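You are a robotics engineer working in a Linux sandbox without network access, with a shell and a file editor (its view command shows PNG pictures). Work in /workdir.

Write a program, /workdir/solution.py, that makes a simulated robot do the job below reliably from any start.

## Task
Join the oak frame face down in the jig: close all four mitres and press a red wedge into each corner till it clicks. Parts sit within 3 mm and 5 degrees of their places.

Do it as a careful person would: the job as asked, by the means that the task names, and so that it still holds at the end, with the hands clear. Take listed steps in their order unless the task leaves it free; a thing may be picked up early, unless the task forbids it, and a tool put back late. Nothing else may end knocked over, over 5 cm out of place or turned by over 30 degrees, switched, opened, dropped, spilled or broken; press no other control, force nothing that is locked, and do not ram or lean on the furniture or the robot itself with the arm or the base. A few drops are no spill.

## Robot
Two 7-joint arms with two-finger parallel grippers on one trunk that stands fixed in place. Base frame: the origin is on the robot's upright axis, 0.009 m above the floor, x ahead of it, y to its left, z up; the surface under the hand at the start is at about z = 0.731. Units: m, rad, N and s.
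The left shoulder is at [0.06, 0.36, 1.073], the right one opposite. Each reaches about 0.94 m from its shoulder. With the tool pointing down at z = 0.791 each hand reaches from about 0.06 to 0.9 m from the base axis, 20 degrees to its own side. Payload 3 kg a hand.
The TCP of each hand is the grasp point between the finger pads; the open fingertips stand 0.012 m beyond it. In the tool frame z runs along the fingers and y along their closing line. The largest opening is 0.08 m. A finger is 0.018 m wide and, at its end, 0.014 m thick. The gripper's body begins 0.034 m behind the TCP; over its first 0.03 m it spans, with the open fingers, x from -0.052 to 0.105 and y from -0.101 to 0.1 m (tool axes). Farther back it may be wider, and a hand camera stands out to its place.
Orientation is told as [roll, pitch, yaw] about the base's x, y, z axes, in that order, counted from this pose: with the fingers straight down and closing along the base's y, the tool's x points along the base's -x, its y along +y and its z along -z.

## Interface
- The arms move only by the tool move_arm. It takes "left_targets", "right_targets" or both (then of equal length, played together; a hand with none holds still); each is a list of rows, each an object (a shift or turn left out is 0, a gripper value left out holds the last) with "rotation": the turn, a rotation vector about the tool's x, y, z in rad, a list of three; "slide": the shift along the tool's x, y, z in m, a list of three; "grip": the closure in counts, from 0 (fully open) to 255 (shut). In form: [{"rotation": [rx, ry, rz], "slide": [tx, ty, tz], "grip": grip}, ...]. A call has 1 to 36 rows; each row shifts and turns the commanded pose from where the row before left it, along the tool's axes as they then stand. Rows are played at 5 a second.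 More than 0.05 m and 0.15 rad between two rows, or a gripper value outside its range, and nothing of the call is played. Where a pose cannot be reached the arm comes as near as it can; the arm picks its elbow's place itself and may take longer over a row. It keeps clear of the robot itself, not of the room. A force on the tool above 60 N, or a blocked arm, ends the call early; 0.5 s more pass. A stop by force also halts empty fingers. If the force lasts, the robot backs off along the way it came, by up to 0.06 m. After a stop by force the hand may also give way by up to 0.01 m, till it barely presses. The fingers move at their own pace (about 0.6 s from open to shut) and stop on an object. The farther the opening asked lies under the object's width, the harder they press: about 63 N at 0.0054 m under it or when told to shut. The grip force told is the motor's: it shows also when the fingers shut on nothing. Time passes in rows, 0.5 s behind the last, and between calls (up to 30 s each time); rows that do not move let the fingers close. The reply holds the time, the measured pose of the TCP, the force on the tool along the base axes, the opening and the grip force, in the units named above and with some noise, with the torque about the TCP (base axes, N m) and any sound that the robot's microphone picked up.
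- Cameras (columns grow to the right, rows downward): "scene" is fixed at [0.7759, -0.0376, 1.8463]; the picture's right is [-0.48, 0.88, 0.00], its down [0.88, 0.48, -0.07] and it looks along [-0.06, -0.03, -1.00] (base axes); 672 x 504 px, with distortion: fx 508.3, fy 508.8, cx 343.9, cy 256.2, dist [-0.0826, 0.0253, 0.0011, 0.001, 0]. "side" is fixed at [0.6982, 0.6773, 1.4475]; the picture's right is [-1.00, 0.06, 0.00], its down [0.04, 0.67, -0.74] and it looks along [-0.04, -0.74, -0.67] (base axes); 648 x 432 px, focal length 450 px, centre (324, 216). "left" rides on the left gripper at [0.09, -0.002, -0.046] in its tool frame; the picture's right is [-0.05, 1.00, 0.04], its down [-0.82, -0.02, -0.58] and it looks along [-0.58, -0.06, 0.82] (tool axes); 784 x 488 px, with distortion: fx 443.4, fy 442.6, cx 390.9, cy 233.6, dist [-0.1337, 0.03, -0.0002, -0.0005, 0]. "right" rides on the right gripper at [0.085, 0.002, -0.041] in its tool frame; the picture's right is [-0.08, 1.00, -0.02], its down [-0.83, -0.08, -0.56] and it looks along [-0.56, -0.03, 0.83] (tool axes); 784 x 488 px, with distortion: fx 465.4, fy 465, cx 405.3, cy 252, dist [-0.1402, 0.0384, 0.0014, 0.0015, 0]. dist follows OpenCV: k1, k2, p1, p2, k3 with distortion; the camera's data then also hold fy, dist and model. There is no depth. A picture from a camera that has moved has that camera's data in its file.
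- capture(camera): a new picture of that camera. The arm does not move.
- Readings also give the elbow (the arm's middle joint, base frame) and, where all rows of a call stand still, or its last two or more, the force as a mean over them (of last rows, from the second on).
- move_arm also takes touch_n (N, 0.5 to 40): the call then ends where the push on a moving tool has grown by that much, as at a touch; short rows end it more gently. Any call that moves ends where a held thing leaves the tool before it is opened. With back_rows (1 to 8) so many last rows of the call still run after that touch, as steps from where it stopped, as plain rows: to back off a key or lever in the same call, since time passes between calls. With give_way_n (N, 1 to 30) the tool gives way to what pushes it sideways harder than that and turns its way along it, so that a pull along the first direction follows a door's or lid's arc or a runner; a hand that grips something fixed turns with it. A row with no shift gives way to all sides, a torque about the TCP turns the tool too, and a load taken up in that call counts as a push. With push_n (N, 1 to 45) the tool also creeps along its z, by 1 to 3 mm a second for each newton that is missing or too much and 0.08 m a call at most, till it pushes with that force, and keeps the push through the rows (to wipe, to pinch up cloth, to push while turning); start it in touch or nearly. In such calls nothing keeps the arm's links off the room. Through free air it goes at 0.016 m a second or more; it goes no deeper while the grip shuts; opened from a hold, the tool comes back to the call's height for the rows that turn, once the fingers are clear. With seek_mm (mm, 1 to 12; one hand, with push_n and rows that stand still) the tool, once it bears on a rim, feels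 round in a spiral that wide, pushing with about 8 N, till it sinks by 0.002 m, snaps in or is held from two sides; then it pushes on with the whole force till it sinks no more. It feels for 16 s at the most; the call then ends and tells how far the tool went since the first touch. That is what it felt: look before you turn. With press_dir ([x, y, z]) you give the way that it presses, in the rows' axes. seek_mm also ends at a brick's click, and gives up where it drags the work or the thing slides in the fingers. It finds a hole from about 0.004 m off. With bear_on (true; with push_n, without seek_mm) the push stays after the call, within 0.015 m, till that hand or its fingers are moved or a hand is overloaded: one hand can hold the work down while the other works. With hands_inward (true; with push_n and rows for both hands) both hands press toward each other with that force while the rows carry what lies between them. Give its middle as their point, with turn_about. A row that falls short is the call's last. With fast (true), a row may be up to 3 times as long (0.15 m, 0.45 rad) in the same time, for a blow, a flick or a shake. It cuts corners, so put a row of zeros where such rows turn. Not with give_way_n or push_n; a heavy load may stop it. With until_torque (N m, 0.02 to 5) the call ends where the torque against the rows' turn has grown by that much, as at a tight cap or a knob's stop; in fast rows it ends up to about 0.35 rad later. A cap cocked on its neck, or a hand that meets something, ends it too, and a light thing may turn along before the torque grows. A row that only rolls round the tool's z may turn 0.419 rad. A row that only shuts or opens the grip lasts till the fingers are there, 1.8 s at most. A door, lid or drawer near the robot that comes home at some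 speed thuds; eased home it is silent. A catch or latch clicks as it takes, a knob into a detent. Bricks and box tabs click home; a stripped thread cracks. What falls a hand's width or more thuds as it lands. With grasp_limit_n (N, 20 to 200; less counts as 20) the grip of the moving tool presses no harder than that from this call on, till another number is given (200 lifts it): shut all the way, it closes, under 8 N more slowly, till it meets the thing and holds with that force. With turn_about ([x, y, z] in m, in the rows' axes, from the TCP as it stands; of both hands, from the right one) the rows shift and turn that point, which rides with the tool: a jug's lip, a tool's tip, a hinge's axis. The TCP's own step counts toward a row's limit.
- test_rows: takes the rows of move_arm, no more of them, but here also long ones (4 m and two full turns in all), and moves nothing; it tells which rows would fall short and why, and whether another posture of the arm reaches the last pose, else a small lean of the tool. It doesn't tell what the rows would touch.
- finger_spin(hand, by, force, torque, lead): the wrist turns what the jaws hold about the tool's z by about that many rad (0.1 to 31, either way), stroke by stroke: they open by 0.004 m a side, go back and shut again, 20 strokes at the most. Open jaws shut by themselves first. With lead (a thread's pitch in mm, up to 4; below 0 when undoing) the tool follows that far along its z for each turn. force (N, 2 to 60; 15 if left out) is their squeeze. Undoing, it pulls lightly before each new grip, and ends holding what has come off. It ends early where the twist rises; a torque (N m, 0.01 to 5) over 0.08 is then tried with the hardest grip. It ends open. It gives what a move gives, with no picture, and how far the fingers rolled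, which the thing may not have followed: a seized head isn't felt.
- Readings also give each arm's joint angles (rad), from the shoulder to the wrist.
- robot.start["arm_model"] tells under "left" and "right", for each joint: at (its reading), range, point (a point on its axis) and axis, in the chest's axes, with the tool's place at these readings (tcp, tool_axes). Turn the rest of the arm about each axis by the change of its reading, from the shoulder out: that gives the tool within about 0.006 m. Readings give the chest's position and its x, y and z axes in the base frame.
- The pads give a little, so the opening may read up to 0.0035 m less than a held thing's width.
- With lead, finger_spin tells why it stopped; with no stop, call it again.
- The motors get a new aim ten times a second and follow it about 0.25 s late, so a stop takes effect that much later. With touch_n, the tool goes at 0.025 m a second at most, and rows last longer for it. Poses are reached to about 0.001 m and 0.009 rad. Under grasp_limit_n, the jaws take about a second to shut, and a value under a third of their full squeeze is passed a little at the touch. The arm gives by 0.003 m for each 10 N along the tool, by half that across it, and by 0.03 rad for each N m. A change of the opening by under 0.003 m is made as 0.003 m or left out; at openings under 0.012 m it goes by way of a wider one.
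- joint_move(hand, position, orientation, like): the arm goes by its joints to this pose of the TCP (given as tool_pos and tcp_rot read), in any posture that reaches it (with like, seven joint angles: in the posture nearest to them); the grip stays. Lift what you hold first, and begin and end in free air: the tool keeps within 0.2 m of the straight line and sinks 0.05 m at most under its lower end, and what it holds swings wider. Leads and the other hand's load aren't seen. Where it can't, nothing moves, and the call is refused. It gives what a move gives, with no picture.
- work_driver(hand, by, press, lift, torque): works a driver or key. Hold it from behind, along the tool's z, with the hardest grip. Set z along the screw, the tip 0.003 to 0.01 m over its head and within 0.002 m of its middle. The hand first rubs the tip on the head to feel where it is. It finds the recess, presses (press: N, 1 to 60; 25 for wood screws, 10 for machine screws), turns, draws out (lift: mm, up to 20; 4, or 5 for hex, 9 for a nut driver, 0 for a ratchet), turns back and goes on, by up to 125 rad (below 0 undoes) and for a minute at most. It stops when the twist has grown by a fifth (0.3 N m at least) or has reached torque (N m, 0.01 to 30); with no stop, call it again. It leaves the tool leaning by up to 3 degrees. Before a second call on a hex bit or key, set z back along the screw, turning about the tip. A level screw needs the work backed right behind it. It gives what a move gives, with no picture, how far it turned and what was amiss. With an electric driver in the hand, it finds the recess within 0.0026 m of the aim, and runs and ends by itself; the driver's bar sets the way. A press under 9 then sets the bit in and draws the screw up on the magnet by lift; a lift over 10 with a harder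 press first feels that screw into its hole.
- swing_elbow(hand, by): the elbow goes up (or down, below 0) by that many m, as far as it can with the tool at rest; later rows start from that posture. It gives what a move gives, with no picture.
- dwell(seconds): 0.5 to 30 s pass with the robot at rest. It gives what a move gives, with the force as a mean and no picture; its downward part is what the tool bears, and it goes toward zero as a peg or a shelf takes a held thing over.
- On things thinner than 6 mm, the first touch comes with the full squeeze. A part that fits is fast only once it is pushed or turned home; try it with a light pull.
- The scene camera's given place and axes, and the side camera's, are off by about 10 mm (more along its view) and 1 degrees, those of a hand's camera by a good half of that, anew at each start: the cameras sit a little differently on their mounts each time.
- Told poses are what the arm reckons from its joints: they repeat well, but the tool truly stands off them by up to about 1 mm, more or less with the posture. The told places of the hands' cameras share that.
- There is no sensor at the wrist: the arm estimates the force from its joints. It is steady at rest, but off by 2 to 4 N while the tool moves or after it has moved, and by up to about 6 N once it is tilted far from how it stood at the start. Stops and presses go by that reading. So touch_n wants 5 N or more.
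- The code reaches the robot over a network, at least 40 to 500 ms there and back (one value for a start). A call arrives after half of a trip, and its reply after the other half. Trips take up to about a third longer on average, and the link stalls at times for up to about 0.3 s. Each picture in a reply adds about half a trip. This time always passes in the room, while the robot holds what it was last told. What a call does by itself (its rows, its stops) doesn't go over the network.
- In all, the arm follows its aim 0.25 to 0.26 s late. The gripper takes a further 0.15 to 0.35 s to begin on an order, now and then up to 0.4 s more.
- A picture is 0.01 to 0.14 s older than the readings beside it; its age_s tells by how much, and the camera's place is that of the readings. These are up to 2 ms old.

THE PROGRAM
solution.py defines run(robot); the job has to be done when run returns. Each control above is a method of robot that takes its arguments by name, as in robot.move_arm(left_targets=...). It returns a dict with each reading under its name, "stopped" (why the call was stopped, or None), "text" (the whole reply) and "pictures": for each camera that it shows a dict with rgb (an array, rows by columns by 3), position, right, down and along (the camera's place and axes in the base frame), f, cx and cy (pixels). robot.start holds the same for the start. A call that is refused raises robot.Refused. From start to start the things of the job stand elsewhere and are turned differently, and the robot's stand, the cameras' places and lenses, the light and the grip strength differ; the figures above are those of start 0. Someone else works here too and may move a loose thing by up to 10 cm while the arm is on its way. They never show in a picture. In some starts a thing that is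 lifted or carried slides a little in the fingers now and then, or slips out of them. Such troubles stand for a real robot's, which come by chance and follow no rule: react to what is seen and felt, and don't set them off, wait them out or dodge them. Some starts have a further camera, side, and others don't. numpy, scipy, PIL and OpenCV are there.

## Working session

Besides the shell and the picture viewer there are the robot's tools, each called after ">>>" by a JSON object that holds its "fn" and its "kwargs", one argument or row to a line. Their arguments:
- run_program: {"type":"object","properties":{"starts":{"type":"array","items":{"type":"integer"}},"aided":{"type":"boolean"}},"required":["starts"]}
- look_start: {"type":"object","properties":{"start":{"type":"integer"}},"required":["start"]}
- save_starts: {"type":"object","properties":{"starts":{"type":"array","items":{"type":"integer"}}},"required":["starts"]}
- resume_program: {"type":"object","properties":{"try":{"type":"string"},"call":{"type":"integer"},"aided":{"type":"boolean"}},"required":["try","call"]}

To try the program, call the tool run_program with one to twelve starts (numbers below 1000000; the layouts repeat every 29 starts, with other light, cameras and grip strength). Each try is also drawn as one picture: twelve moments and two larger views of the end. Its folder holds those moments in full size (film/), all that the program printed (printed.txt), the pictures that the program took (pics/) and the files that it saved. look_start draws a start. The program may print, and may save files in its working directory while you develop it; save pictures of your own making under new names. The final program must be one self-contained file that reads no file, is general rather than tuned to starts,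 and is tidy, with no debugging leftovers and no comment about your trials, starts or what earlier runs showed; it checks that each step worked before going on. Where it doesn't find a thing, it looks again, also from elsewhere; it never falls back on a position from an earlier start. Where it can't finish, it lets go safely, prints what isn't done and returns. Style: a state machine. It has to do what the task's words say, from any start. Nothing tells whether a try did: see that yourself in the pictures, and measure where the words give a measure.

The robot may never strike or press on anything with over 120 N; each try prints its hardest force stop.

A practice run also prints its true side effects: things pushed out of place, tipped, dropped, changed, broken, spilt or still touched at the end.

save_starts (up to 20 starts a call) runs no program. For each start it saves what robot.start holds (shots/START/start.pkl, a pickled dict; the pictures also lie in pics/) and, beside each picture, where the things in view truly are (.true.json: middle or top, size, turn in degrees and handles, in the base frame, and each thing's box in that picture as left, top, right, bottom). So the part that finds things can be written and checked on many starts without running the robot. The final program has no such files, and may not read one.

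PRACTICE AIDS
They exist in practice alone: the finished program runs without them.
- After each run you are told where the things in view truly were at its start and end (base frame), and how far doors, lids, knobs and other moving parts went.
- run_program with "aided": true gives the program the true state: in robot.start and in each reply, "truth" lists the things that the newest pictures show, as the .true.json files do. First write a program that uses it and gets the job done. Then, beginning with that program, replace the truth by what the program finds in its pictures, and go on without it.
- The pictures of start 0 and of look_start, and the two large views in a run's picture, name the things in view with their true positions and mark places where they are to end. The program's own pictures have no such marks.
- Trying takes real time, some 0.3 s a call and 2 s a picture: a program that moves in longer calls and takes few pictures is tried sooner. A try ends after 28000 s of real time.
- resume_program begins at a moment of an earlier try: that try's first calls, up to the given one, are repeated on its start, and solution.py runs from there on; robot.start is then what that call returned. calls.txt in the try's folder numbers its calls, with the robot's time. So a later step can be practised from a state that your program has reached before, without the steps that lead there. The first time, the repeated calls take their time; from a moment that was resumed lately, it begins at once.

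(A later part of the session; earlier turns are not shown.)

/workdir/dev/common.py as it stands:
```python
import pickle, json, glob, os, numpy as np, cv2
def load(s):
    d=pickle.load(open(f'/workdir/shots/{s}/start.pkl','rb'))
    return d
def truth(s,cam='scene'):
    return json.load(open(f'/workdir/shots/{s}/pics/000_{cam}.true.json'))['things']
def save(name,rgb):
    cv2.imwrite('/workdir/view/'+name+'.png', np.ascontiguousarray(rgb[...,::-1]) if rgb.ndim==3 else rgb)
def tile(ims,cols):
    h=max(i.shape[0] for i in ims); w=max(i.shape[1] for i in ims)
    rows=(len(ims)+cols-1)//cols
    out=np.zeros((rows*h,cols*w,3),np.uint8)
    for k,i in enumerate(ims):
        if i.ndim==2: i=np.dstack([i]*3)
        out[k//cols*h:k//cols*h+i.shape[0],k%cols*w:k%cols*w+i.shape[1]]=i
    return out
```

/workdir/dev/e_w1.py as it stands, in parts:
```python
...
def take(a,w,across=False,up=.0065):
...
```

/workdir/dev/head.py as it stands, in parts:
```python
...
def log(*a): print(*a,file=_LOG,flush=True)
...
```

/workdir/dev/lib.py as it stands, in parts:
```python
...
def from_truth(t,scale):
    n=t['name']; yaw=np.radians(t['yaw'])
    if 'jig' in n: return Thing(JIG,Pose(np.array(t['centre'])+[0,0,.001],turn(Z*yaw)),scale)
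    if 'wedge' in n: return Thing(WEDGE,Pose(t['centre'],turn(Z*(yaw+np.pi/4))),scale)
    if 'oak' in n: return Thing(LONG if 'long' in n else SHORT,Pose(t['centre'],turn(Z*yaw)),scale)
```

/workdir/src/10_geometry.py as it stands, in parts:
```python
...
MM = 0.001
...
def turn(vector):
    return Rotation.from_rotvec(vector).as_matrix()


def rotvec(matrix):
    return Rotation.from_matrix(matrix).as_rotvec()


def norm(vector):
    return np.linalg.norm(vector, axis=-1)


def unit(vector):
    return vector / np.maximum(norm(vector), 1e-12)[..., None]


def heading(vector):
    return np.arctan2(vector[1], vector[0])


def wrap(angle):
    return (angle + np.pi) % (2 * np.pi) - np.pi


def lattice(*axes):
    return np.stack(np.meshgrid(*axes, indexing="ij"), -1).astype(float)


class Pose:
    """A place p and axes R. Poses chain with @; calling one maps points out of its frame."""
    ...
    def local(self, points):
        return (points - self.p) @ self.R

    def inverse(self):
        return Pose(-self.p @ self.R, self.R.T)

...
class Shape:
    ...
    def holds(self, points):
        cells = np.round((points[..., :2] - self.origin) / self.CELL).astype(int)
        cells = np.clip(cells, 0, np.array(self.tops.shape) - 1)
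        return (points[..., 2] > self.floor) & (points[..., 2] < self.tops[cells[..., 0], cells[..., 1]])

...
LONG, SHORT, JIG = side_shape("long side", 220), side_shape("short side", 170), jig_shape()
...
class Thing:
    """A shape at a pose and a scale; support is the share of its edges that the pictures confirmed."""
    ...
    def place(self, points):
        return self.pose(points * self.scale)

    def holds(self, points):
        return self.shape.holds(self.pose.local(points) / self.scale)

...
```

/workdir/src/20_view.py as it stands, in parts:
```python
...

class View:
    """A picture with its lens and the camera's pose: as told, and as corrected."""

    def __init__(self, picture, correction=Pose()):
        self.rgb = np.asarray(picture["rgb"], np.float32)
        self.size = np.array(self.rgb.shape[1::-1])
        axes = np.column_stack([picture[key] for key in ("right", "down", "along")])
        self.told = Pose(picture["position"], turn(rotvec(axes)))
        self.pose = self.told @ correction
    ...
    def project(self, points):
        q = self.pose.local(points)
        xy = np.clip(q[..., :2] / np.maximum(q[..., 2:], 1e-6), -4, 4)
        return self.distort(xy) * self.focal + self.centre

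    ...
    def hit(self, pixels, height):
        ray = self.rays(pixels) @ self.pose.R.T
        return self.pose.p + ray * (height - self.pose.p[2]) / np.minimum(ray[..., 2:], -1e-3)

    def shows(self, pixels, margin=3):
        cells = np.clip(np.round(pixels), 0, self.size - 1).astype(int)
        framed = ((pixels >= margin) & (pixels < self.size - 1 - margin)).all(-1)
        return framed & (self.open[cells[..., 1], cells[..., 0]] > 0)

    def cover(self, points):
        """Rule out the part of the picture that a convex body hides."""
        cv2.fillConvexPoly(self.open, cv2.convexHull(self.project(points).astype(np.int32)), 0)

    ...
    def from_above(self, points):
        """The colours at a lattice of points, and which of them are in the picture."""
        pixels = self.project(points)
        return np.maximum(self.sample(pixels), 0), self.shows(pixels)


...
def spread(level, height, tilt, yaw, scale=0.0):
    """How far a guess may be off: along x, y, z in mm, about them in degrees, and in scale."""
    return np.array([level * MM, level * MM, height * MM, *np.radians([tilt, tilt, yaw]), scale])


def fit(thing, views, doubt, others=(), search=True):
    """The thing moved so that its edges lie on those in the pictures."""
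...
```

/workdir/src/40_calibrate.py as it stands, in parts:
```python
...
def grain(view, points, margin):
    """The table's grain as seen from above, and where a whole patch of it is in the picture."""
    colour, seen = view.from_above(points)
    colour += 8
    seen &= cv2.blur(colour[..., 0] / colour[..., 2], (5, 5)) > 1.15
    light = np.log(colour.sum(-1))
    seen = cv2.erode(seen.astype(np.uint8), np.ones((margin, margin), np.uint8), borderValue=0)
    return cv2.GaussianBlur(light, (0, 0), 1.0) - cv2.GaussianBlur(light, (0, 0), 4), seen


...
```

```bash
cd /workdir; cat > src/30_arm.py <<'E'
# ---------------------------------------------------------------- arms

DOWN = np.diag([-1.0, 1.0, -1.0])
OPEN = 0.08
TIP = 0.012


class Setback(Exception):
    """A step did not work; the state machine looks again and decides how to go on."""


def attitude(yaw, lean=np.zeros(3)):
    """Tool axes with the fingers down, turned by yaw, then leaning about a level axis."""
    return turn(lean) @ turn(Z * yaw) @ DOWN


def yaw_and_lean(R):
    axis = np.cross(R[:, 2], Z)
    lean = unit(axis) * np.arctan2(norm(axis), -R[2, 2])
    return heading((turn(-lean) @ R @ DOWN)[:, 0]), lean


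def box(x, y, z):
    return lattice(x, y, z).reshape(-1, 3)


class Arm:
    """One arm with its gripper and its camera. aim is the pose that it was last told to take."""

    UPPER, FORE, WRIST, HAND = 0.327, 0.393, 0.088, 0.207

    def __init__(self, robot, name):
        self.robot, self.name, self.reply = robot, name, robot.start
        self.model = {key: np.array(value, float) for key, value in robot.start["arm_model"][name].items()}
        self.chest = Pose(robot.start["chest position"], np.transpose(robot.start["chest axes"]))
        self.shoulder = self.chest(self.model["point"][0])
        self.side = np.sign(self.shoulder[1])
        self.rest = Pose(self.shoulder + [0.3, 0, -0.07], attitude(0))
        self.aim = self.tool
        self.mount = self.tool.inverse() @ View(robot.start["pictures"][name]).told
        self.correction = Pose()
        self.clicks = 0

    def reading(self, key):
        return np.array(self.reply[f"{self.name}_{key}"], float)

    @property
    def tool(self):
        return Pose(self.reading("tool_pos"), Rotation.from_euler("xyz", self.reading("tcp_rot")).as_matrix() @ DOWN)

    @property
    def gap(self):
        return float(self.reading("finger_gap"))

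    def posture(self, pose):
        """For a tool pose: the wrist's distance from the shoulder, its bend, and its roll from mid-range."""
        axis = pose.R[:, 2]
        line = pose.p - self.HAND * axis - self.shoulder
        ahead = unit(line - axis * (line @ axis))
        line = line - self.WRIST * ahead
        stretch = norm(line)
        cosine = (stretch ** 2 + self.FORE ** 2 - self.UPPER ** 2) / (2 * stretch * self.FORE)
        droop = 0.21 + np.arccos(min(1.0, cosine))
        forearm = np.cos(droop) * unit(line) - np.sin(droop) * unit(Z - line * line[2] / stretch ** 2)
        return stretch, forearm @ ahead, wrap(heading(-forearm @ pose.R) + self.side * np.pi / 4)

    def slack(self, pose):
        """The room that the arm has to spare at a tool pose; below 0 it can't, or would stick out sideways."""
        stretch, bend, roll = self.posture(pose)
        inboard = max(self.side * pose.p[1], abs(self.shoulder[1])) + 0.05 - self.side * pose(-Z * self.HAND)[1]
        return min(0.708 - stretch, stretch - 0.3, (bend - 0.25) / 4, (2.55 - abs(roll)) / 4, inboard)

    def chain(self, angles):
        """The tool's pose and the elbow's place at these joint angles."""
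        model, links = self.model, [self.chest]
        for point, R in zip(model["point"], turn(model["axis"] * (angles - model["at"])[:, None])):
            links.append(links[-1] @ Pose(point - R @ point, R))
        return links[-1] @ Pose(model["tcp"], model["tool_axes"].T), links[3](model["point"][3])

    def joints(self, pose):
        """Joint angles for a tool pose, with the elbow up and no farther out than the shoulder."""
        def misfit(angles):
            tool, elbow = self.chain(angles)
            outboard = max(0.0, self.side * (elbow[1] - self.shoulder[1]) + 0.01)
            return [*300 * (tool.p - pose.p), *50 * (tool.R - pose.R).ravel(), 40 * outboard, 0.4 * angles[2]]

        low, high = self.model["range"].T
        roll = (low[6] + high[6]) / 2 + self.side * self.posture(pose)[2]
        guess = np.clip([0.2, 0.3, 0, 2, 0, 1, roll], low + 0.1, high - 0.1)
        return least_squares(misfit, guess, bounds=(low + 0.05, high - 0.02), ftol=1e-4, max_nfev=80).x

    def path(self, goal, step, swing, start=None):
        """Poses on the straight way to a goal, turning the way round that the wrist allows."""
        start = start or self.aim
        (yaw, lean), (end_yaw, end_lean) = yaw_and_lean(start.R), yaw_and_lean(goal.R)
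        bearing = heading(goal.p - self.shoulder) - heading(start.p - self.shoulder)
        rough = self.posture(goal)[2] - self.posture(start)[2] + bearing
        spin = rough + wrap(end_yaw - yaw - rough)
        count = int(max(norm(goal.p - start.p) / step, (abs(spin) + 2 * norm(end_lean - lean)) / swing)) + 1
        return [Pose(start.p + t * (goal.p - start.p), attitude(yaw + t * spin, lean + t * (end_lean - lean)))
                for t in np.arange(1, count + 1) / count]

    def note(self, reply, aim):
        """Take in the reply to a move. False if the move ended early."""
        self.reply = reply
        self.clicks += any(sound in str(reply.get("heard")) for sound in ("snap", "click"))
        whole = not reply["stopped"] and not any("out of reach" in key for key in reply)
        self.aim = aim if whole else self.tool
        return whole

    def travel(self, goal):
        """Go to a pose through free air, in short stages that keep the elbow tucked in."""
        for pose in self.path(goal, 0.2, 1.6):
            reply = self.robot.joint_move(hand=self.name, position=pose.p.tolist(), like=self.joints(pose).tolist(),
                                          orientation=Rotation.from_matrix(pose.R @ DOWN).as_euler("xyz").tolist())
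            if not self.note(reply, pose):
                raise Setback(f"the {self.name} arm stopped on its way")

    def move(self, *goals, step=0.02, gap=None, rest=0, **options):
        """Go straight through nearby goals, then stand still for rest rows. False if it ended early."""
        poses = [self.aim]
        for goal in goals:
            poses += self.path(goal, step, 0.14, poses[-1])
        poses += poses[-1:] * rest
        rows = [{"rotation": rotvec(a.R.T @ b.R).tolist(), "slide": a.local(b.p).tolist()}
                for a, b in zip(poses, poses[1:])]
        if gap is not None:
            rows[0]["grip"] = int(np.clip(round(255 * (1 - gap / OPEN)), 0, 255))
        return all(self.note(self.robot.move_arm(**{f"{self.name}_targets": rows[k:k + 36]}, **options), poses[-1])
                   for k in range(0, len(rows), 36))

    def grip(self, gap):
        self.move(gap=gap, rest=3)

    def look(self):
        self.move(rest=1)
        view = View(self.robot.capture(camera=self.name)["pictures"][self.name], self.correction)
        for side in (1, -1):
            span = side * (self.gap / 2 - 2 * MM), side * (self.gap / 2 + 0.028)
            view.cover(self.tool(box((-0.013, 0.013), span, (-0.03, TIP + 2 * MM))))
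        return view

    def viewpoint(self, target, distance, yaw, tilt):
        """The tool pose that has a target in the middle of the picture; tilt turns the camera downward."""
        R = attitude(yaw) @ turn(Y * tilt)
        return Pose(target - R @ self.mount(Z * distance), R)


E
cd dev; cat > k1.py <<'E'
from lib import *
import time
class R: pass
r=R(); r.start=load(3); rng=np.random.default_rng(0)
for h in ('right','left'):
    a=Arm(r,h); out=[]; dev=[]; t=time.time(); n=0
    a.aim=a.rest; q0=a.joints(a.aim); print(q0,a.chain(q0)[1],a.posture(a.rest))
    while len(out)<150:
        P=Pose([rng.uniform(.42,.9),a.side*rng.uniform(-.15,.45),rng.uniform(.83,.95)],attitude(rng.uniform(-4,4))@turn(Y*rng.choice([0,0,-.5,.3,.5,.8])))
        if rng.random()<.05: P=a.rest
        elif a.slack(P)<0: continue
        for p in a.path(P,.2,1.6):
            q=a.joints(p); n+=1
            m=[a.chain(q0+(q-q0)*k) for k in (.25,.5,.75)]
            dev.append([min(a.aim.p[2],p.p[2])-min(x.p[2] for x,e in m),norm(m[1][0].p-(p.p+a.aim.p)/2),max(a.side*e[1] for x,e in m),abs(q-q0)[:6].max(),norm(yaw_and_lean(m[1][0].R)[1]-(yaw_and_lean(p.R)[1]+yaw_and_lean(a.aim.R)[1])/2),norm(a.chain(q)[0].p-p.p)])
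            a.aim=p; q0=q
        T,e=a.chain(q); lo,hi=a.model['range'].T
        out.append([norm(T.p-P.p)*1000,norm(rotvec(T.R@P.R.T))*1000,a.side*e[1]*1000,*q,*P.p])
    out=np.array(out); dev=np.array(dev)*1000
    print(h,(time.time()-t)/n,n); print(out.min(0),'\n',out.max(0)); print(np.percentile(dev,[50,90,99,100],axis=0)); print(out[np.argsort(-out[:,2])[:4]])
E
python k1.py
```

```text
[-0.04 -0.73  0.05  2.91  0.04  0.96 -0.03] [-0.09 -0.35  1.36] (np.float64(0.2524143419063188), np.float64(0.8185582548653576), np.float64(-0.7853981633974483))
right 0.009619742791282939 374
[  0.     0.   154.19  -0.04  -0.73  -0.57   0.84  -1.29   0.28  -3.35   0.36  -0.45   0.83] 
 [  0.01   0.01 351.53   1.     1.24   0.05   2.91   1.09   1.96   1.76   0.86   0.15   1.  ]
[[  -4.95    4.79  300.58  324.91    6.97    0.  ]
 [  -0.34   11.34  349.5   601.45   22.75    0.  ]
 [   1.13   17.28  361.44  872.1    57.31    0.  ]
 [   4.45   25.04  364.63 1077.16   71.06    0.01]]
[[  0.01   0.01 351.53   0.36   0.07  -0.35   2.53   0.76   0.79   0.79   0.49  -0.3    0.89]
 [  0.01   0.01 350.92   0.44   0.15  -0.57   2.52   0.17   0.5   -2.86   0.52  -0.43   0.87]
 [  0.     0.01 350.47   0.27   0.29  -0.43   2.1    0.17   0.78  -1.23   0.63  -0.45   0.93]
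 [  0.     0.   350.43   0.25   0.22  -0.33   2.34   0.13   0.6   -3.34   0.58  -0.41   0.89]]
[-0.04 -0.73  0.05  2.91  0.04  0.96 -0.03] [-0.09  0.35  1.36] (np.float64(0.2524143419063188), np.float64(0.8185582548653576), np.float64(0.7853981633974483))
left 0.010041890439961476 371
[  0.     0.   134.13  -0.04  -0.73  -0.96   0.83  -1.2    0.3   -3.39   0.36  -0.14   0.83] 
 [  0.07   0.13 353.26   0.96   1.12   0.15   2.91   0.87   1.96   1.82   0.89   0.43   1.  ]
[[  -4.01    5.18  300.19  331.55    5.34    0.  ]
 [  -0.18   13.63  349.8   694.86   20.92    0.  ]
 [   1.2    21.96  366.63  956.19   48.99    0.03]
 [   2.5    45.82  405.98 1047.1   212.22    0.07]]
[[  0.03   0.06 353.26   0.47   0.04  -0.46   2.4    0.03   0.7    0.19   0.55   0.35   0.94]
 [  0.06   0.13 353.06   0.69   0.05  -0.73   2.6    0.03   0.8   -0.07   0.43   0.38   0.86]
 [  0.07   0.04 351.85   0.84   0.08  -0.96   2.72   0.17   0.38  -1.77   0.46   0.42   0.85]
 [  0.02   0.04 351.62   0.57   0.11  -0.69   2.31   0.1    0.75   0.63   0.57   0.42   0.95]]
```

```bash
cd /workdir; python - <<'E'
s=open('src/30_arm.py').read()
s=s.replace("[0.3, 0, -0.07]","[0.3, 0, 0.13]")
s=s.replace('''        inboard = max(self.side * pose.p[1], abs(self.shoulder[1])) + 0.05 - self.side * pose(-Z * self.HAND)[1]
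        return min(0.708 - stretch, stretch - 0.3, (bend - 0.25) / 4, (2.55 - abs(roll)) / 4, inboard)''','''        hand, wrist = self.side * pose.p[1], self.side * pose(-Z * self.HAND)[1]
        lane = min(max(hand, abs(self.shoulder[1])) + 0.05 - wrist, min(hand, wrist) + 0.2)
        return min(0.708 - stretch, stretch - 0.3, (bend - 0.25) / 4, (2.55 - abs(roll)) / 4, lane)''')
s=s.replace("below 0 it can't, or would stick out sideways.","below 0 it is out of reach or out of its lane.")
open('src/30_arm.py','w').write(s)
s=open('src/20_view.py').read()
s=s.replace('''class View:''','''def warmth(colour):
    return np.log((colour[..., 0] + 8) / (colour[..., 2] + 8))


def redness(colour):
    return np.log((colour[..., 0] + 8) / (colour[..., 1:].max(-1) + 8))


class View:''')
open('src/20_view.py','w').write(s)
s=open('src/40_calibrate.py').read()
s=s.replace('''    colour += 8
    seen &= cv2.blur(colour[..., 0] / colour[..., 2], (5, 5)) > 1.15
    light = np.log(colour.sum(-1))
''','''    seen &= cv2.blur(warmth(colour), (5, 5)) > np.percentile(warmth(view.rgb), 75) - 0.25
    light = np.log(colour.sum(-1) + 24)
''')
open('src/40_calibrate.py','w').write(s)
E
cat > src/45_find.py <<'E'
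# ---------------------------------------------------------------- finding things

def edge_maps(view, points, pool):
    """For eight edge directions, how clear an edge lies near each point of a lattice, thinned by pool."""
    colour, seen = view.from_above(points)
    smooth = cv2.GaussianBlur(colour, (0, 0), 0.8)
    down, across = np.gradient(smooth, axis=(0, 1)) / (cv2.blur(colour, (11, 11)) + 25)
    steps = np.array([norm(across * np.cos(a) - down * np.sin(a)) for a in np.arange(8) * np.pi / 8], np.float32)
    steps = np.maximum(steps - 0.7 * np.roll(steps, 4, 0), 0) ** 2 * seen
    return [cv2.blur(cv2.dilate(step / (step + 0.1 ** 2), np.ones((pool + 1,) * 2)), (pool,) * 2)[::pool, ::pool]
            for step in steps]


def outlines(shapes, scales, view, foot, cell, count):
    """Guesses at things that lie flat at the height foot, from their outlines in one view."""
    frame = view.hit(lattice((0, view.size[0]), (0, view.size[1])).reshape(-1, 2), foot)
    low, high = np.clip([frame.min(0)[:2], frame.max(0)[:2]], (0.2, -0.8), (1.15, 0.8))
    top = shapes[0].corners[:, 2].max()
    level = foot + (top - shapes[0].floor) * np.mean(scales)
    points = lattice(np.arange(low[0], high[0], cell), np.arange(low[1], high[1], cell), [level])[:, :, 0]
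    maps, points = [np.pad(m, 70) for m in edge_maps(view, points, 3)], points[::3, ::3]
    rows, columns = points.shape[:2]
    guesses = []
    for shape in shapes:
        upper = (shape.points[:, 2] > -2 * MM) & (abs(shape.tangents[:, 2]) < 0.1)
        trials = list(itertools.product(scales, np.radians(np.arange(0, 180 if shape is JIG else 360, 2.5))))
        scores = np.zeros((len(trials), rows, columns), np.float32)
        for score, (scale, yaw) in zip(scores, trials):
            cells = np.round(shape.points[upper] @ turn(Z * yaw).T * scale / (3 * cell)).astype(int) + 70
            ways = np.round((heading(shape.tangents[upper].T) + yaw) * 8 / np.pi).astype(int) % 8
            for (i, j, _), way in zip(cells, ways):
                score += maps[way][i:i + rows, j:j + columns]
        best = scores.max(0) / upper.sum()
        peaks = np.argwhere((best == cv2.dilate(best, np.ones((7, 7)))) & (best > 0.3))
        for i, j in sorted(peaks, key=lambda peak: -best[tuple(peak)])[:count]:
            scale, yaw = trials[scores[:, i, j].argmax()]
            middle = np.append(points[i, j, :2], foot - shape.floor * scale)
            guesses.append(Thing(shape, Pose(middle, turn(Z * yaw)), scale, best[i, j]))
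    return guesses


def showing(views, thing):
    """The two views that have the most of a thing in the picture."""
    def worth(view):
        share = view.shows(view.project(thing.place(thing.shape.points))).mean()
        return share - 0.2 * norm(view.pose.p - thing.pose.p)

    return sorted(views, key=worth)[-2:]


def overlap(first, second):
    core = first.place(first.shape.points * 0.7)
    return second.holds(core).mean() > 0.1


def distinct(things):
    """The things, best confirmed first, without those that lie inside a better one."""
    kept = []
    for thing in sorted(things, key=lambda thing: -thing.support):
        if not any(overlap(thing, other) or overlap(other, thing) for other in kept):
            kept.append(thing)
    return kept


def best(things):
    return max(things, key=lambda thing: thing.support, default=None)


def find_sides(views, table, scale):
    guesses = [guess for view in views for guess in outlines((LONG, SHORT), [scale], view, table + 9 * MM, MM, 4)]
    sides = [fit(guess, showing(views, guess), spread(2, 5, 2, 1.5)) for guess in guesses]
    return distinct(side for side in sides if side.support > 0.2)


E
cd dev; cat > data.py <<'E'
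from lib import *
import time
STARTS=[0,3,6,8,12,19,24,26,28,45,49,52]
class Fake:
    def __init__(s,st): s.start=st
def dataset(s):
    d=pickle.load(open(f'/workdir/runs/011_start{s}/log.pkl','rb')); G={}
    r=Fake(load(0))
    for i,p in enumerate(d['pics']):
        h=p['cam']
        if h=='scene': G['scene']=[View(p['pic'])]; continue
        a=Arm(r,h); a.reply=p['read']; a.correction=Pose(*d[h][:2]); a.move=lambda **k:0; r.capture=lambda camera:{'pictures':{h:p['pic']}}
        v=a.look(); v.cam=h
        G.setdefault(d['tags'][i],[]).append(v)
    tr=d['pics'][0]['truth']; sc=tr[0]['size'][0]/.26
    T=[from_truth(t,sc) for t in tr if 'board' not in t['name']]
    for t,u in zip(T,tr): t.tilt=u['tilt']
    return G,T,(d['left'][2]+d['right'][2])/2,sc
def err(f,t,sym=2*np.pi):
    return np.r_[(f.pose.p-t.pose.p)*1000,np.degrees((heading(f.pose.R[:,0])-heading(t.pose.R[:,0])+sym/2)%sym-sym/2)]
E
cat > f1.py <<'E'
from data import *
for s in STARTS:
    G,T,z,sc=dataset(s); t0=time.time()
    g=outlines((JIG,),(.94,1,1.06),G['scene'][0],.74,1.5*MM,3)
    F=[fit(x,G['scene'],spread(3,.01,.01,1.5,.03)) for x in g]
    print(s,'jig %.1fs'%(time.time()-t0),*['[%.0f %.2f %.2f]'%(norm(err(f,T[0])[:2]),x.support,f.support) for x,f in zip(g,F)],end=' ')
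    t0=time.time(); S=find_sides(G['survey']+G['jig'][:1],z,sc); print('sides %.1fs'%(time.time()-t0),end=' ')
    for f in S[:6]:
        e=min([err(f,t) for t in T if t.shape is f.shape],key=norm)
        print('%s%.2f(%.1f)'%(f.shape.name[0],f.support,norm(e)),end=' ')
    print()
E
python f1.py
```

```text
0 jig 0.8s [18 0.92 0.86] [426 0.43 0.33] [59 0.37 0.35] sides 5.4s l0.80(0.4) l0.80(1.4) s0.78(1.0) s0.72(0.3) s0.31(225.8) l0.30(224.9) 
3 jig 0.8s [27 0.88 0.86] [60 0.43 0.45] [45 0.43 0.46] sides 5.7s l0.79(1.5) l0.75(0.9) s0.70(2.3) s0.62(1.4) l0.32(384.6) l0.27(112.4) 
6 jig 0.6s [11 0.84 0.81] [211 0.41 0.32] [247 0.40 0.32] sides 5.4s s0.84(0.7) s0.74(1.1) l0.73(1.3) l0.60(0.9) l0.28(236.5) l0.26(186.8) 
8 jig 0.7s [15 0.76 0.76] [164 0.33 0.25] [233 0.32 0.29] sides 5.3s l0.76(0.6) s0.74(1.8) s0.64(2.1) l0.62(1.9) l0.30(262.2) l0.29(160.8) 
12 jig 0.8s [26 0.84 0.78] [256 0.43 0.38] [491 0.37 0.30] sides 6.2s s0.78(0.9) l0.73(1.3) s0.70(2.0) l0.69(1.2) l0.31(781.0) l0.28(347.5) 
19 jig 0.7s [28 0.84 0.80] [64 0.45 0.43] [35 0.43 0.39] sides 5.1s l0.83(0.5) l0.80(0.7) s0.70(0.5) s0.68(0.4) l0.27(220.9) s0.26(106.9) 
24 jig 0.8s [3 0.86 0.84] [306 0.45 0.45] [632 0.39 0.34] sides 5.7s s0.79(1.0) s0.79(1.0) l0.69(1.6) l0.58(2.0) l0.30(347.0) s0.28(343.2) 
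26 jig 0.7s [26 0.83 0.77] [201 0.37 0.33] [306 0.37 0.38] sides 5.3s l0.75(0.6) s0.71(1.1) l0.66(0.7) s0.54(2.1) s0.40(312.8) l0.36(185.9) 
28 jig 0.7s [23 0.85 0.81] [549 0.40 0.31] [465 0.39 0.32] sides 5.1s s0.72(1.3) s0.71(1.5) l0.71(2.3) l0.53(2.0) s0.33(255.6) l0.25(266.0) 
45 jig 0.8s [20 0.80 0.82] [61 0.40 0.38] [22 0.40 0.44] sides 5.3s l0.79(1.4) s0.74(1.3) l0.73(0.9) s0.68(1.2) l0.40(411.5) l0.33(167.2) 
49 jig 0.8s [6 0.85 0.83] [333 0.44 0.35] [221 0.41 0.31] sides 5.2s s0.80(1.7) l0.77(1.2) l0.72(1.1) s0.64(1.7) l0.36(37.9) l0.32(228.5) 
52 jig 0.7s [16 0.75 0.78] [358 0.30 0.33] [190 0.30 0.27] sides 5.0s l0.78(1.4) s0.75(1.6) s0.75(1.6) l0.72(1.2) s0.37(612.7) s0.31(266.2) 
```

```bash
cd /workdir && ls . src dev runs && cat src/10_geometry.py src/20_view.py
```

```text
.:
dev
pics
runs
shots
solution.py
src
start0
view

dev:
base.py
c4.py
cal0.pkl
cal1.pkl
cal1.py
common.py
data.py
e_col.py
e_w1.py
f1.py
head.py
k1.py
lib.py
meas.py
mk.sh
pics.py
r1.py
t1.py
t2.py
vis0.py

runs:
003_start0
005_start35
005_start6
006_start6
007_start4
008_start4
009_start4
010_start4
011_start0
011_start12
011_start19
011_start24
011_start26
011_start28
011_start3
011_start45
011_start49
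011_start52
011_start6
011_start8
012_start3

src:
10_geometry.py
20_view.py
30_arm.py
40_calibrate.py
45_find.py
"""Join the oak frame in its jig: lay in the four mitred sides, then press a wedge into each corner."""
import itertools

import cv2
import numpy as np
from scipy import ndimage
from scipy.optimize import least_squares
from scipy.spatial.transform import Rotation

MM = 0.001
X, Y, Z = np.eye(3)


# ---------------------------------------------------------------- geometry

def turn(vector):
    return Rotation.from_rotvec(vector).as_matrix()


def rotvec(matrix):
    return Rotation.from_matrix(matrix).as_rotvec()


def norm(vector):
    return np.linalg.norm(vector, axis=-1)


def unit(vector):
    return vector / np.maximum(norm(vector), 1e-12)[..., None]


def heading(vector):
    return np.arctan2(vector[1], vector[0])


def wrap(angle):
    return (angle + np.pi) % (2 * np.pi) - np.pi


def lattice(*axes):
    return np.stack(np.meshgrid(*axes, indexing="ij"), -1).astype(float)


class Pose:
    """A place p and axes R. Poses chain with @; calling one maps points out of its frame."""

    def __init__(self, p=np.zeros(3), R=np.eye(3)):
        self.p, self.R = np.array(p, float), R

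    def __matmul__(self, other):
        return Pose(self(other.p), self.R @ other.R)

    def __call__(self, points):
        return points @ self.R.T + self.p

    def local(self, points):
        return (points - self.p) @ self.R

    def inverse(self):
        return Pose(-self.p @ self.R, self.R.T)

    def moved(self, shift, spin=np.zeros(3)):
        return Pose(self.p + shift, turn(spin) @ self.R)


class Shape:
    """A solid made of upright prisms on one floor, given in mm at nominal size."""

    CELL = 0.2 * MM

    def __init__(self, name, floor, prisms, spacing):
        self.name, self.floor = name, floor * MM
        self.prisms = [(np.array(outline, float) * MM, top * MM) for outline, top in prisms]
        self.corners = np.array([[*xy, z] for outline, top in self.prisms
                                 for xy in outline for z in (self.floor, top)])
        self.half = abs(self.corners).max(0)
        self.origin = -self.half[:2] - MM
        self.tops = np.full(np.ceil(-2 * self.origin / self.CELL).astype(int), -1, np.float32)
        for outline, top in self.prisms:
            cells = np.round((outline - self.origin)[:, ::-1] / self.CELL * 16).astype(np.int32)
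            cv2.fillPoly(self.tops, [cells], top, shift=4)
        self.points, self.tangents, self.outward = self.sample_edges(spacing * MM)

    def holds(self, points):
        cells = np.round((points[..., :2] - self.origin) / self.CELL).astype(int)
        cells = np.clip(cells, 0, np.array(self.tops.shape) - 1)
        return (points[..., 2] > self.floor) & (points[..., 2] < self.tops[cells[..., 0], cells[..., 1]])

    def sample_edges(self, spacing):
        """Points on the convex edges, with the edge's direction and the way out of the solid."""
        points, tangents = [], []
        for outline, top in self.prisms:
            for a, b in zip(outline, np.roll(outline, -1, 0)):
                for start, end in np.array([[[*a, top], [*b, top]], [[*a, self.floor], [*b, self.floor]],
                                            [[*a, self.floor], [*a, top]]]):
                    length = norm(end - start)
                    count = max(2, round(min(length / spacing, 2.5 * np.sqrt(length / spacing))))
                    points += [start + (end - start) * (k + 1) / (count + 1) for k in range(count)]
                    tangents += [unit(end - start)] * count
        points, tangents = np.array(points), np.array(tangents)
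        across = unit(np.cross(tangents, [0.3, 0.5, 0.8]))
        angles = np.linspace(0, 2 * np.pi, 24, endpoint=False)[:, None, None]
        ring = np.cos(angles) * across + np.sin(angles) * np.cross(tangents, across)
        inside = self.holds(points + MM * ring)
        convex = (inside.mean(0) < 0.4) & inside.any(0)
        return points[convex], tangents[convex], -unit((ring * inside[..., None]).sum(0))[convex]


def rectangle(x0, x1, y0, y1):
    return [(x0, y0), (x1, y0), (x1, y1), (x0, y1)]


def mirrored(outline):
    return list(outline) + [(-x, y) for x, y in reversed(outline)]


def side_shape(name, length):
    """A side face down: x along it, its outer face at -y, the rabbet at +y, a pocket in each mitre."""
    end = length / 2
    mouth, along, inward = np.array([end - 15, -3]), unit(np.array([-1, 1])), unit(np.array([-1, -1]))
    pocket = [mouth + a * along + b * inward for a, b in ((-4.25, 0), (-6.7, 10.2), (6.7, 10.2), (4.25, 0))]
    tip, heel = (end, -18), (end - 36, 18)
    return Shape(name, -11, [(mirrored([tip, heel]), -2.7), (mirrored([tip, *pocket, (end - 29, 11)]), 11)], 2.5)


def jig_shape():
    """The plate with two bars at each corner; the origin is in the plate's upper face."""
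    bars = [(np.array(bar) * signs, 12) for signs in itertools.product((1, -1), repeat=2)
            for bar in (rectangle(65, 122.3, 87.3, 97.3), rectangle(112.3, 122.3, 45.3, 85.4))]
    return Shape("jig", -14, [(rectangle(-130, 130, -105, 105), -1)] + bars, 6)


LONG, SHORT, JIG = side_shape("long side", 220), side_shape("short side", 170), jig_shape()
WEDGE = Shape("wedge", -6.4, [([(10, -6.35), (10, 6.35), (0, 4.1), (-10, 6.35), (-10, -6.35), (0, -4.1)], 6.4)], 2)


class Thing:
    """A shape at a pose and a scale; support is the share of its edges that the pictures confirmed."""

    def __init__(self, shape, pose, scale, support=0.0):
        self.shape, self.pose, self.scale, self.support = shape, pose, scale, support

    def at(self, pose):
        return Thing(self.shape, pose, self.scale, self.support)

    def place(self, points):
        return self.pose(points * self.scale)

    def holds(self, points):
        return self.shape.holds(self.pose.local(points) / self.scale)

    @property
    def half(self):
        return self.shape.half * self.scale

    @property
    def foot(self):
        return self.place(self.shape.corners)[:, 2].min()

    @property
    def top(self):
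        return self.place(self.shape.corners)[:, 2].max()


# ---------------------------------------------------------------- pictures

def warmth(colour):
    return np.log((colour[..., 0] + 8) / (colour[..., 2] + 8))


def redness(colour):
    return np.log((colour[..., 0] + 8) / (colour[..., 1:].max(-1) + 8))


class View:
    """A picture with its lens and the camera's pose: as told, and as corrected."""

    def __init__(self, picture, correction=Pose()):
        self.rgb = np.asarray(picture["rgb"], np.float32)
        self.size = np.array(self.rgb.shape[1::-1])
        axes = np.column_stack([picture[key] for key in ("right", "down", "along")])
        self.told = Pose(picture["position"], turn(rotvec(axes)))
        self.pose = self.told @ correction
        self.focal = np.array([picture["f"], picture.get("fy", picture["f"])])
        self.centre = np.array([picture["cx"], picture["cy"]])
        self.dist = np.array(picture.get("dist", np.zeros(5)), float)
        self.open = np.ones(self.rgb.shape[:2], np.uint8)

    def distort(self, xy):
        k1, k2, p1, p2, k3 = self.dist
        x, y = xy[..., 0], xy[..., 1]
        r = np.minimum(x * x + y * y, 2.0)
        gain = 1 + r * (k1 + r * (k2 + r * k3))
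        return np.stack([x * gain + 2 * p1 * x * y + p2 * (r + 2 * x * x),
                         y * gain + 2 * p2 * x * y + p1 * (r + 2 * y * y)], -1)

    def project(self, points):
        q = self.pose.local(points)
        xy = np.clip(q[..., :2] / np.maximum(q[..., 2:], 1e-6), -4, 4)
        return self.distort(xy) * self.focal + self.centre

    def rays(self, pixels):
        """Directions in the camera's own axes."""
        target = (np.asarray(pixels, float) - self.centre) / self.focal
        xy = target.copy()
        for _ in range(15):
            xy += target - self.distort(xy)
        return np.concatenate([xy, np.ones_like(xy[..., :1])], -1)

    def hit(self, pixels, height):
        ray = self.rays(pixels) @ self.pose.R.T
        return self.pose.p + ray * (height - self.pose.p[2]) / np.minimum(ray[..., 2:], -1e-3)

    def shows(self, pixels, margin=3):
        cells = np.clip(np.round(pixels), 0, self.size - 1).astype(int)
        framed = ((pixels >= margin) & (pixels < self.size - 1 - margin)).all(-1)
        return framed & (self.open[cells[..., 1], cells[..., 0]] > 0)

    def cover(self, points):
        """Rule out the part of the picture that a convex body hides."""
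        cv2.fillConvexPoly(self.open, cv2.convexHull(self.project(points).astype(np.int32)), 0)

    def sample(self, pixels, image=None):
        return cv2.remap(self.rgb if image is None else image, pixels.astype(np.float32), None,
                         cv2.INTER_CUBIC, borderMode=cv2.BORDER_REPLICATE)

    def from_above(self, points):
        """The colours at a lattice of points, and which of them are in the picture."""
        pixels = self.project(points)
        return np.maximum(self.sample(pixels), 0), self.shows(pixels)


class Edges:
    """Colour steps in the pictures, searched across those edges of a thing that should be in sight."""

    STEP = 0.5

    def __init__(self, thing, views, reach, others=()):
        self.offsets = np.arange(-reach, reach + 0.1, self.STEP)
        scans = [self.scan(thing, view, others) for view in views]
        self.slopes, contrast = (np.concatenate(part) for part in zip(*scans))
        self.share = len(contrast) / len(thing.shape.points) / len(views)
        before, here, after = contrast[:, :-2], contrast[:, 1:-1], contrast[:, 2:]
        peak = (here > before) & (here >= after)
        shift = (after - before) / np.maximum(2 * (2 * here - before - after), 1e-9)
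        self.places = self.offsets[1:-1] + self.STEP * shift * peak
        self.weights = peak * here ** 2 / (here ** 2 + 0.06 ** 2)

    def scan(self, thing, view, others):
        points = thing.place(thing.shape.points)
        pixels = view.project(points)
        sight = points + thing.shape.outward @ thing.pose.R.T * 0.3 * MM
        sight = sight + np.geomspace(0.7 * MM, 0.06, 20)[:, None, None] * unit(view.pose.p - points)
        seen = view.shows(pixels)
        for body in (thing, *others):
            seen &= ~body.holds(sight).any(0)
        if not seen.any():
            return np.zeros((0, 7)), np.zeros((0, len(self.offsets)))
        points, pixels = points[seen], pixels[seen]
        motion = np.stack([view.project(points + 1e-4 * axis) - pixels for axis in (X, Y, Z)], -1) / 1e-4
        along = unit(np.einsum("nij,nj->ni", motion, thing.shape.tangents[seen] @ thing.pose.R.T))
        across = along[:, ::-1] * [1, -1]
        slope, lever = np.einsum("nij,ni->nj", motion, across), points - thing.pose.p
        line = pixels[:, None] + self.offsets[:, None] * across[:, None]
        colour = np.mean([view.sample(line + k * along[:, None]) for k in (-1.2, 0, 1.2)], 0)
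        step = ndimage.gaussian_filter1d(colour, 1.2, 1, order=1, mode="nearest") / self.STEP
        step /= ndimage.gaussian_filter1d(colour, 12, 1, mode="nearest") + 25
        light = step.mean(-1)
        contrast = np.sqrt(light ** 2 + 4 * step.var(-1)) * view.shows(line, 0)
        return np.column_stack([slope, np.cross(lever, slope), (slope * lever).sum(1)]), contrast

    def nearness(self, shifts, blur):
        return self.weights * np.exp(-0.5 * ((self.places - shifts[:, None]) / blur) ** 2)

    def support(self, change=np.zeros(7), blur=0.9):
        return self.nearness(self.slopes @ change, blur).max(1).sum() / (len(self.slopes) + 8)

    def best_changes(self, spread, count):
        """Of many trial changes of pose, those that lay the most edges on colour steps."""
        table = np.stack([self.nearness(np.full(len(self.slopes), at), 1.8).max(1) for at in self.offsets], 1)
        trials = np.random.default_rng(0).normal(size=(1500, 7)) * spread
        cells = np.round((trials @ self.slopes.T - self.offsets[0]) / self.STEP).astype(int)
        scores = table[np.arange(len(table)), np.clip(cells, 0, table.shape[1] - 1)].sum(1)
        return trials[np.argsort(-scores)[:count]]

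    def settle(self, change, spread, drift, blurs):
        """Draw the edges onto the steps near them; spread weighs against leaving the first guess."""
        scaled = self.slopes * spread
        for blur in blurs:
            near = self.nearness(self.slopes @ change, blur) ** 2
            total = near.sum(1) + 1e-9
            weight = total / (total + 0.15) / blur ** 2
            target = (near * self.places).sum(1) / total + self.slopes @ drift
            normal = scaled.T @ (scaled * weight[:, None]) + np.eye(7)
            change = np.linalg.solve(normal, scaled.T @ (weight * target)) * spread - drift
        return change


def spread(level, height, tilt, yaw, scale=0.0):
    """How far a guess may be off: along x, y, z in mm, about them in degrees, and in scale."""
    return np.array([level * MM, level * MM, height * MM, *np.radians([tilt, tilt, yaw]), scale])


def fit(thing, views, doubt, others=(), search=True):
    """The thing moved so that its edges lie on those in the pictures."""
    drift = np.zeros(7)
    zoom = max(view.focal[0] / norm(view.pose.p - thing.pose.p) for view in views)
    wide = int(np.clip(2.5 * zoom * (norm(doubt[:3]) + doubt[5] * thing.half[0]), 6, 50))
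    for reach in ((wide, 6, 5, 4) if search else (6, 5, 4)):
        edges = Edges(thing, views, reach, others)
        if len(edges.slopes) < 12:
            return Thing(thing.shape, thing.pose, thing.scale)
        starts = [np.zeros(7), *(edges.best_changes(doubt, 6) if search else ())]
        blurs = np.geomspace(3.5 if search else reach / 2.5, 1.1, 10)
        change = max((edges.settle(start, doubt, drift, blurs) for start in starts), key=edges.support)
        drift += change
        thing = Thing(thing.shape, thing.pose.moved(change[:3], change[3:6]), thing.scale * (1 + change[6]),
                      edges.support(change))
        search = False
    return thing
```

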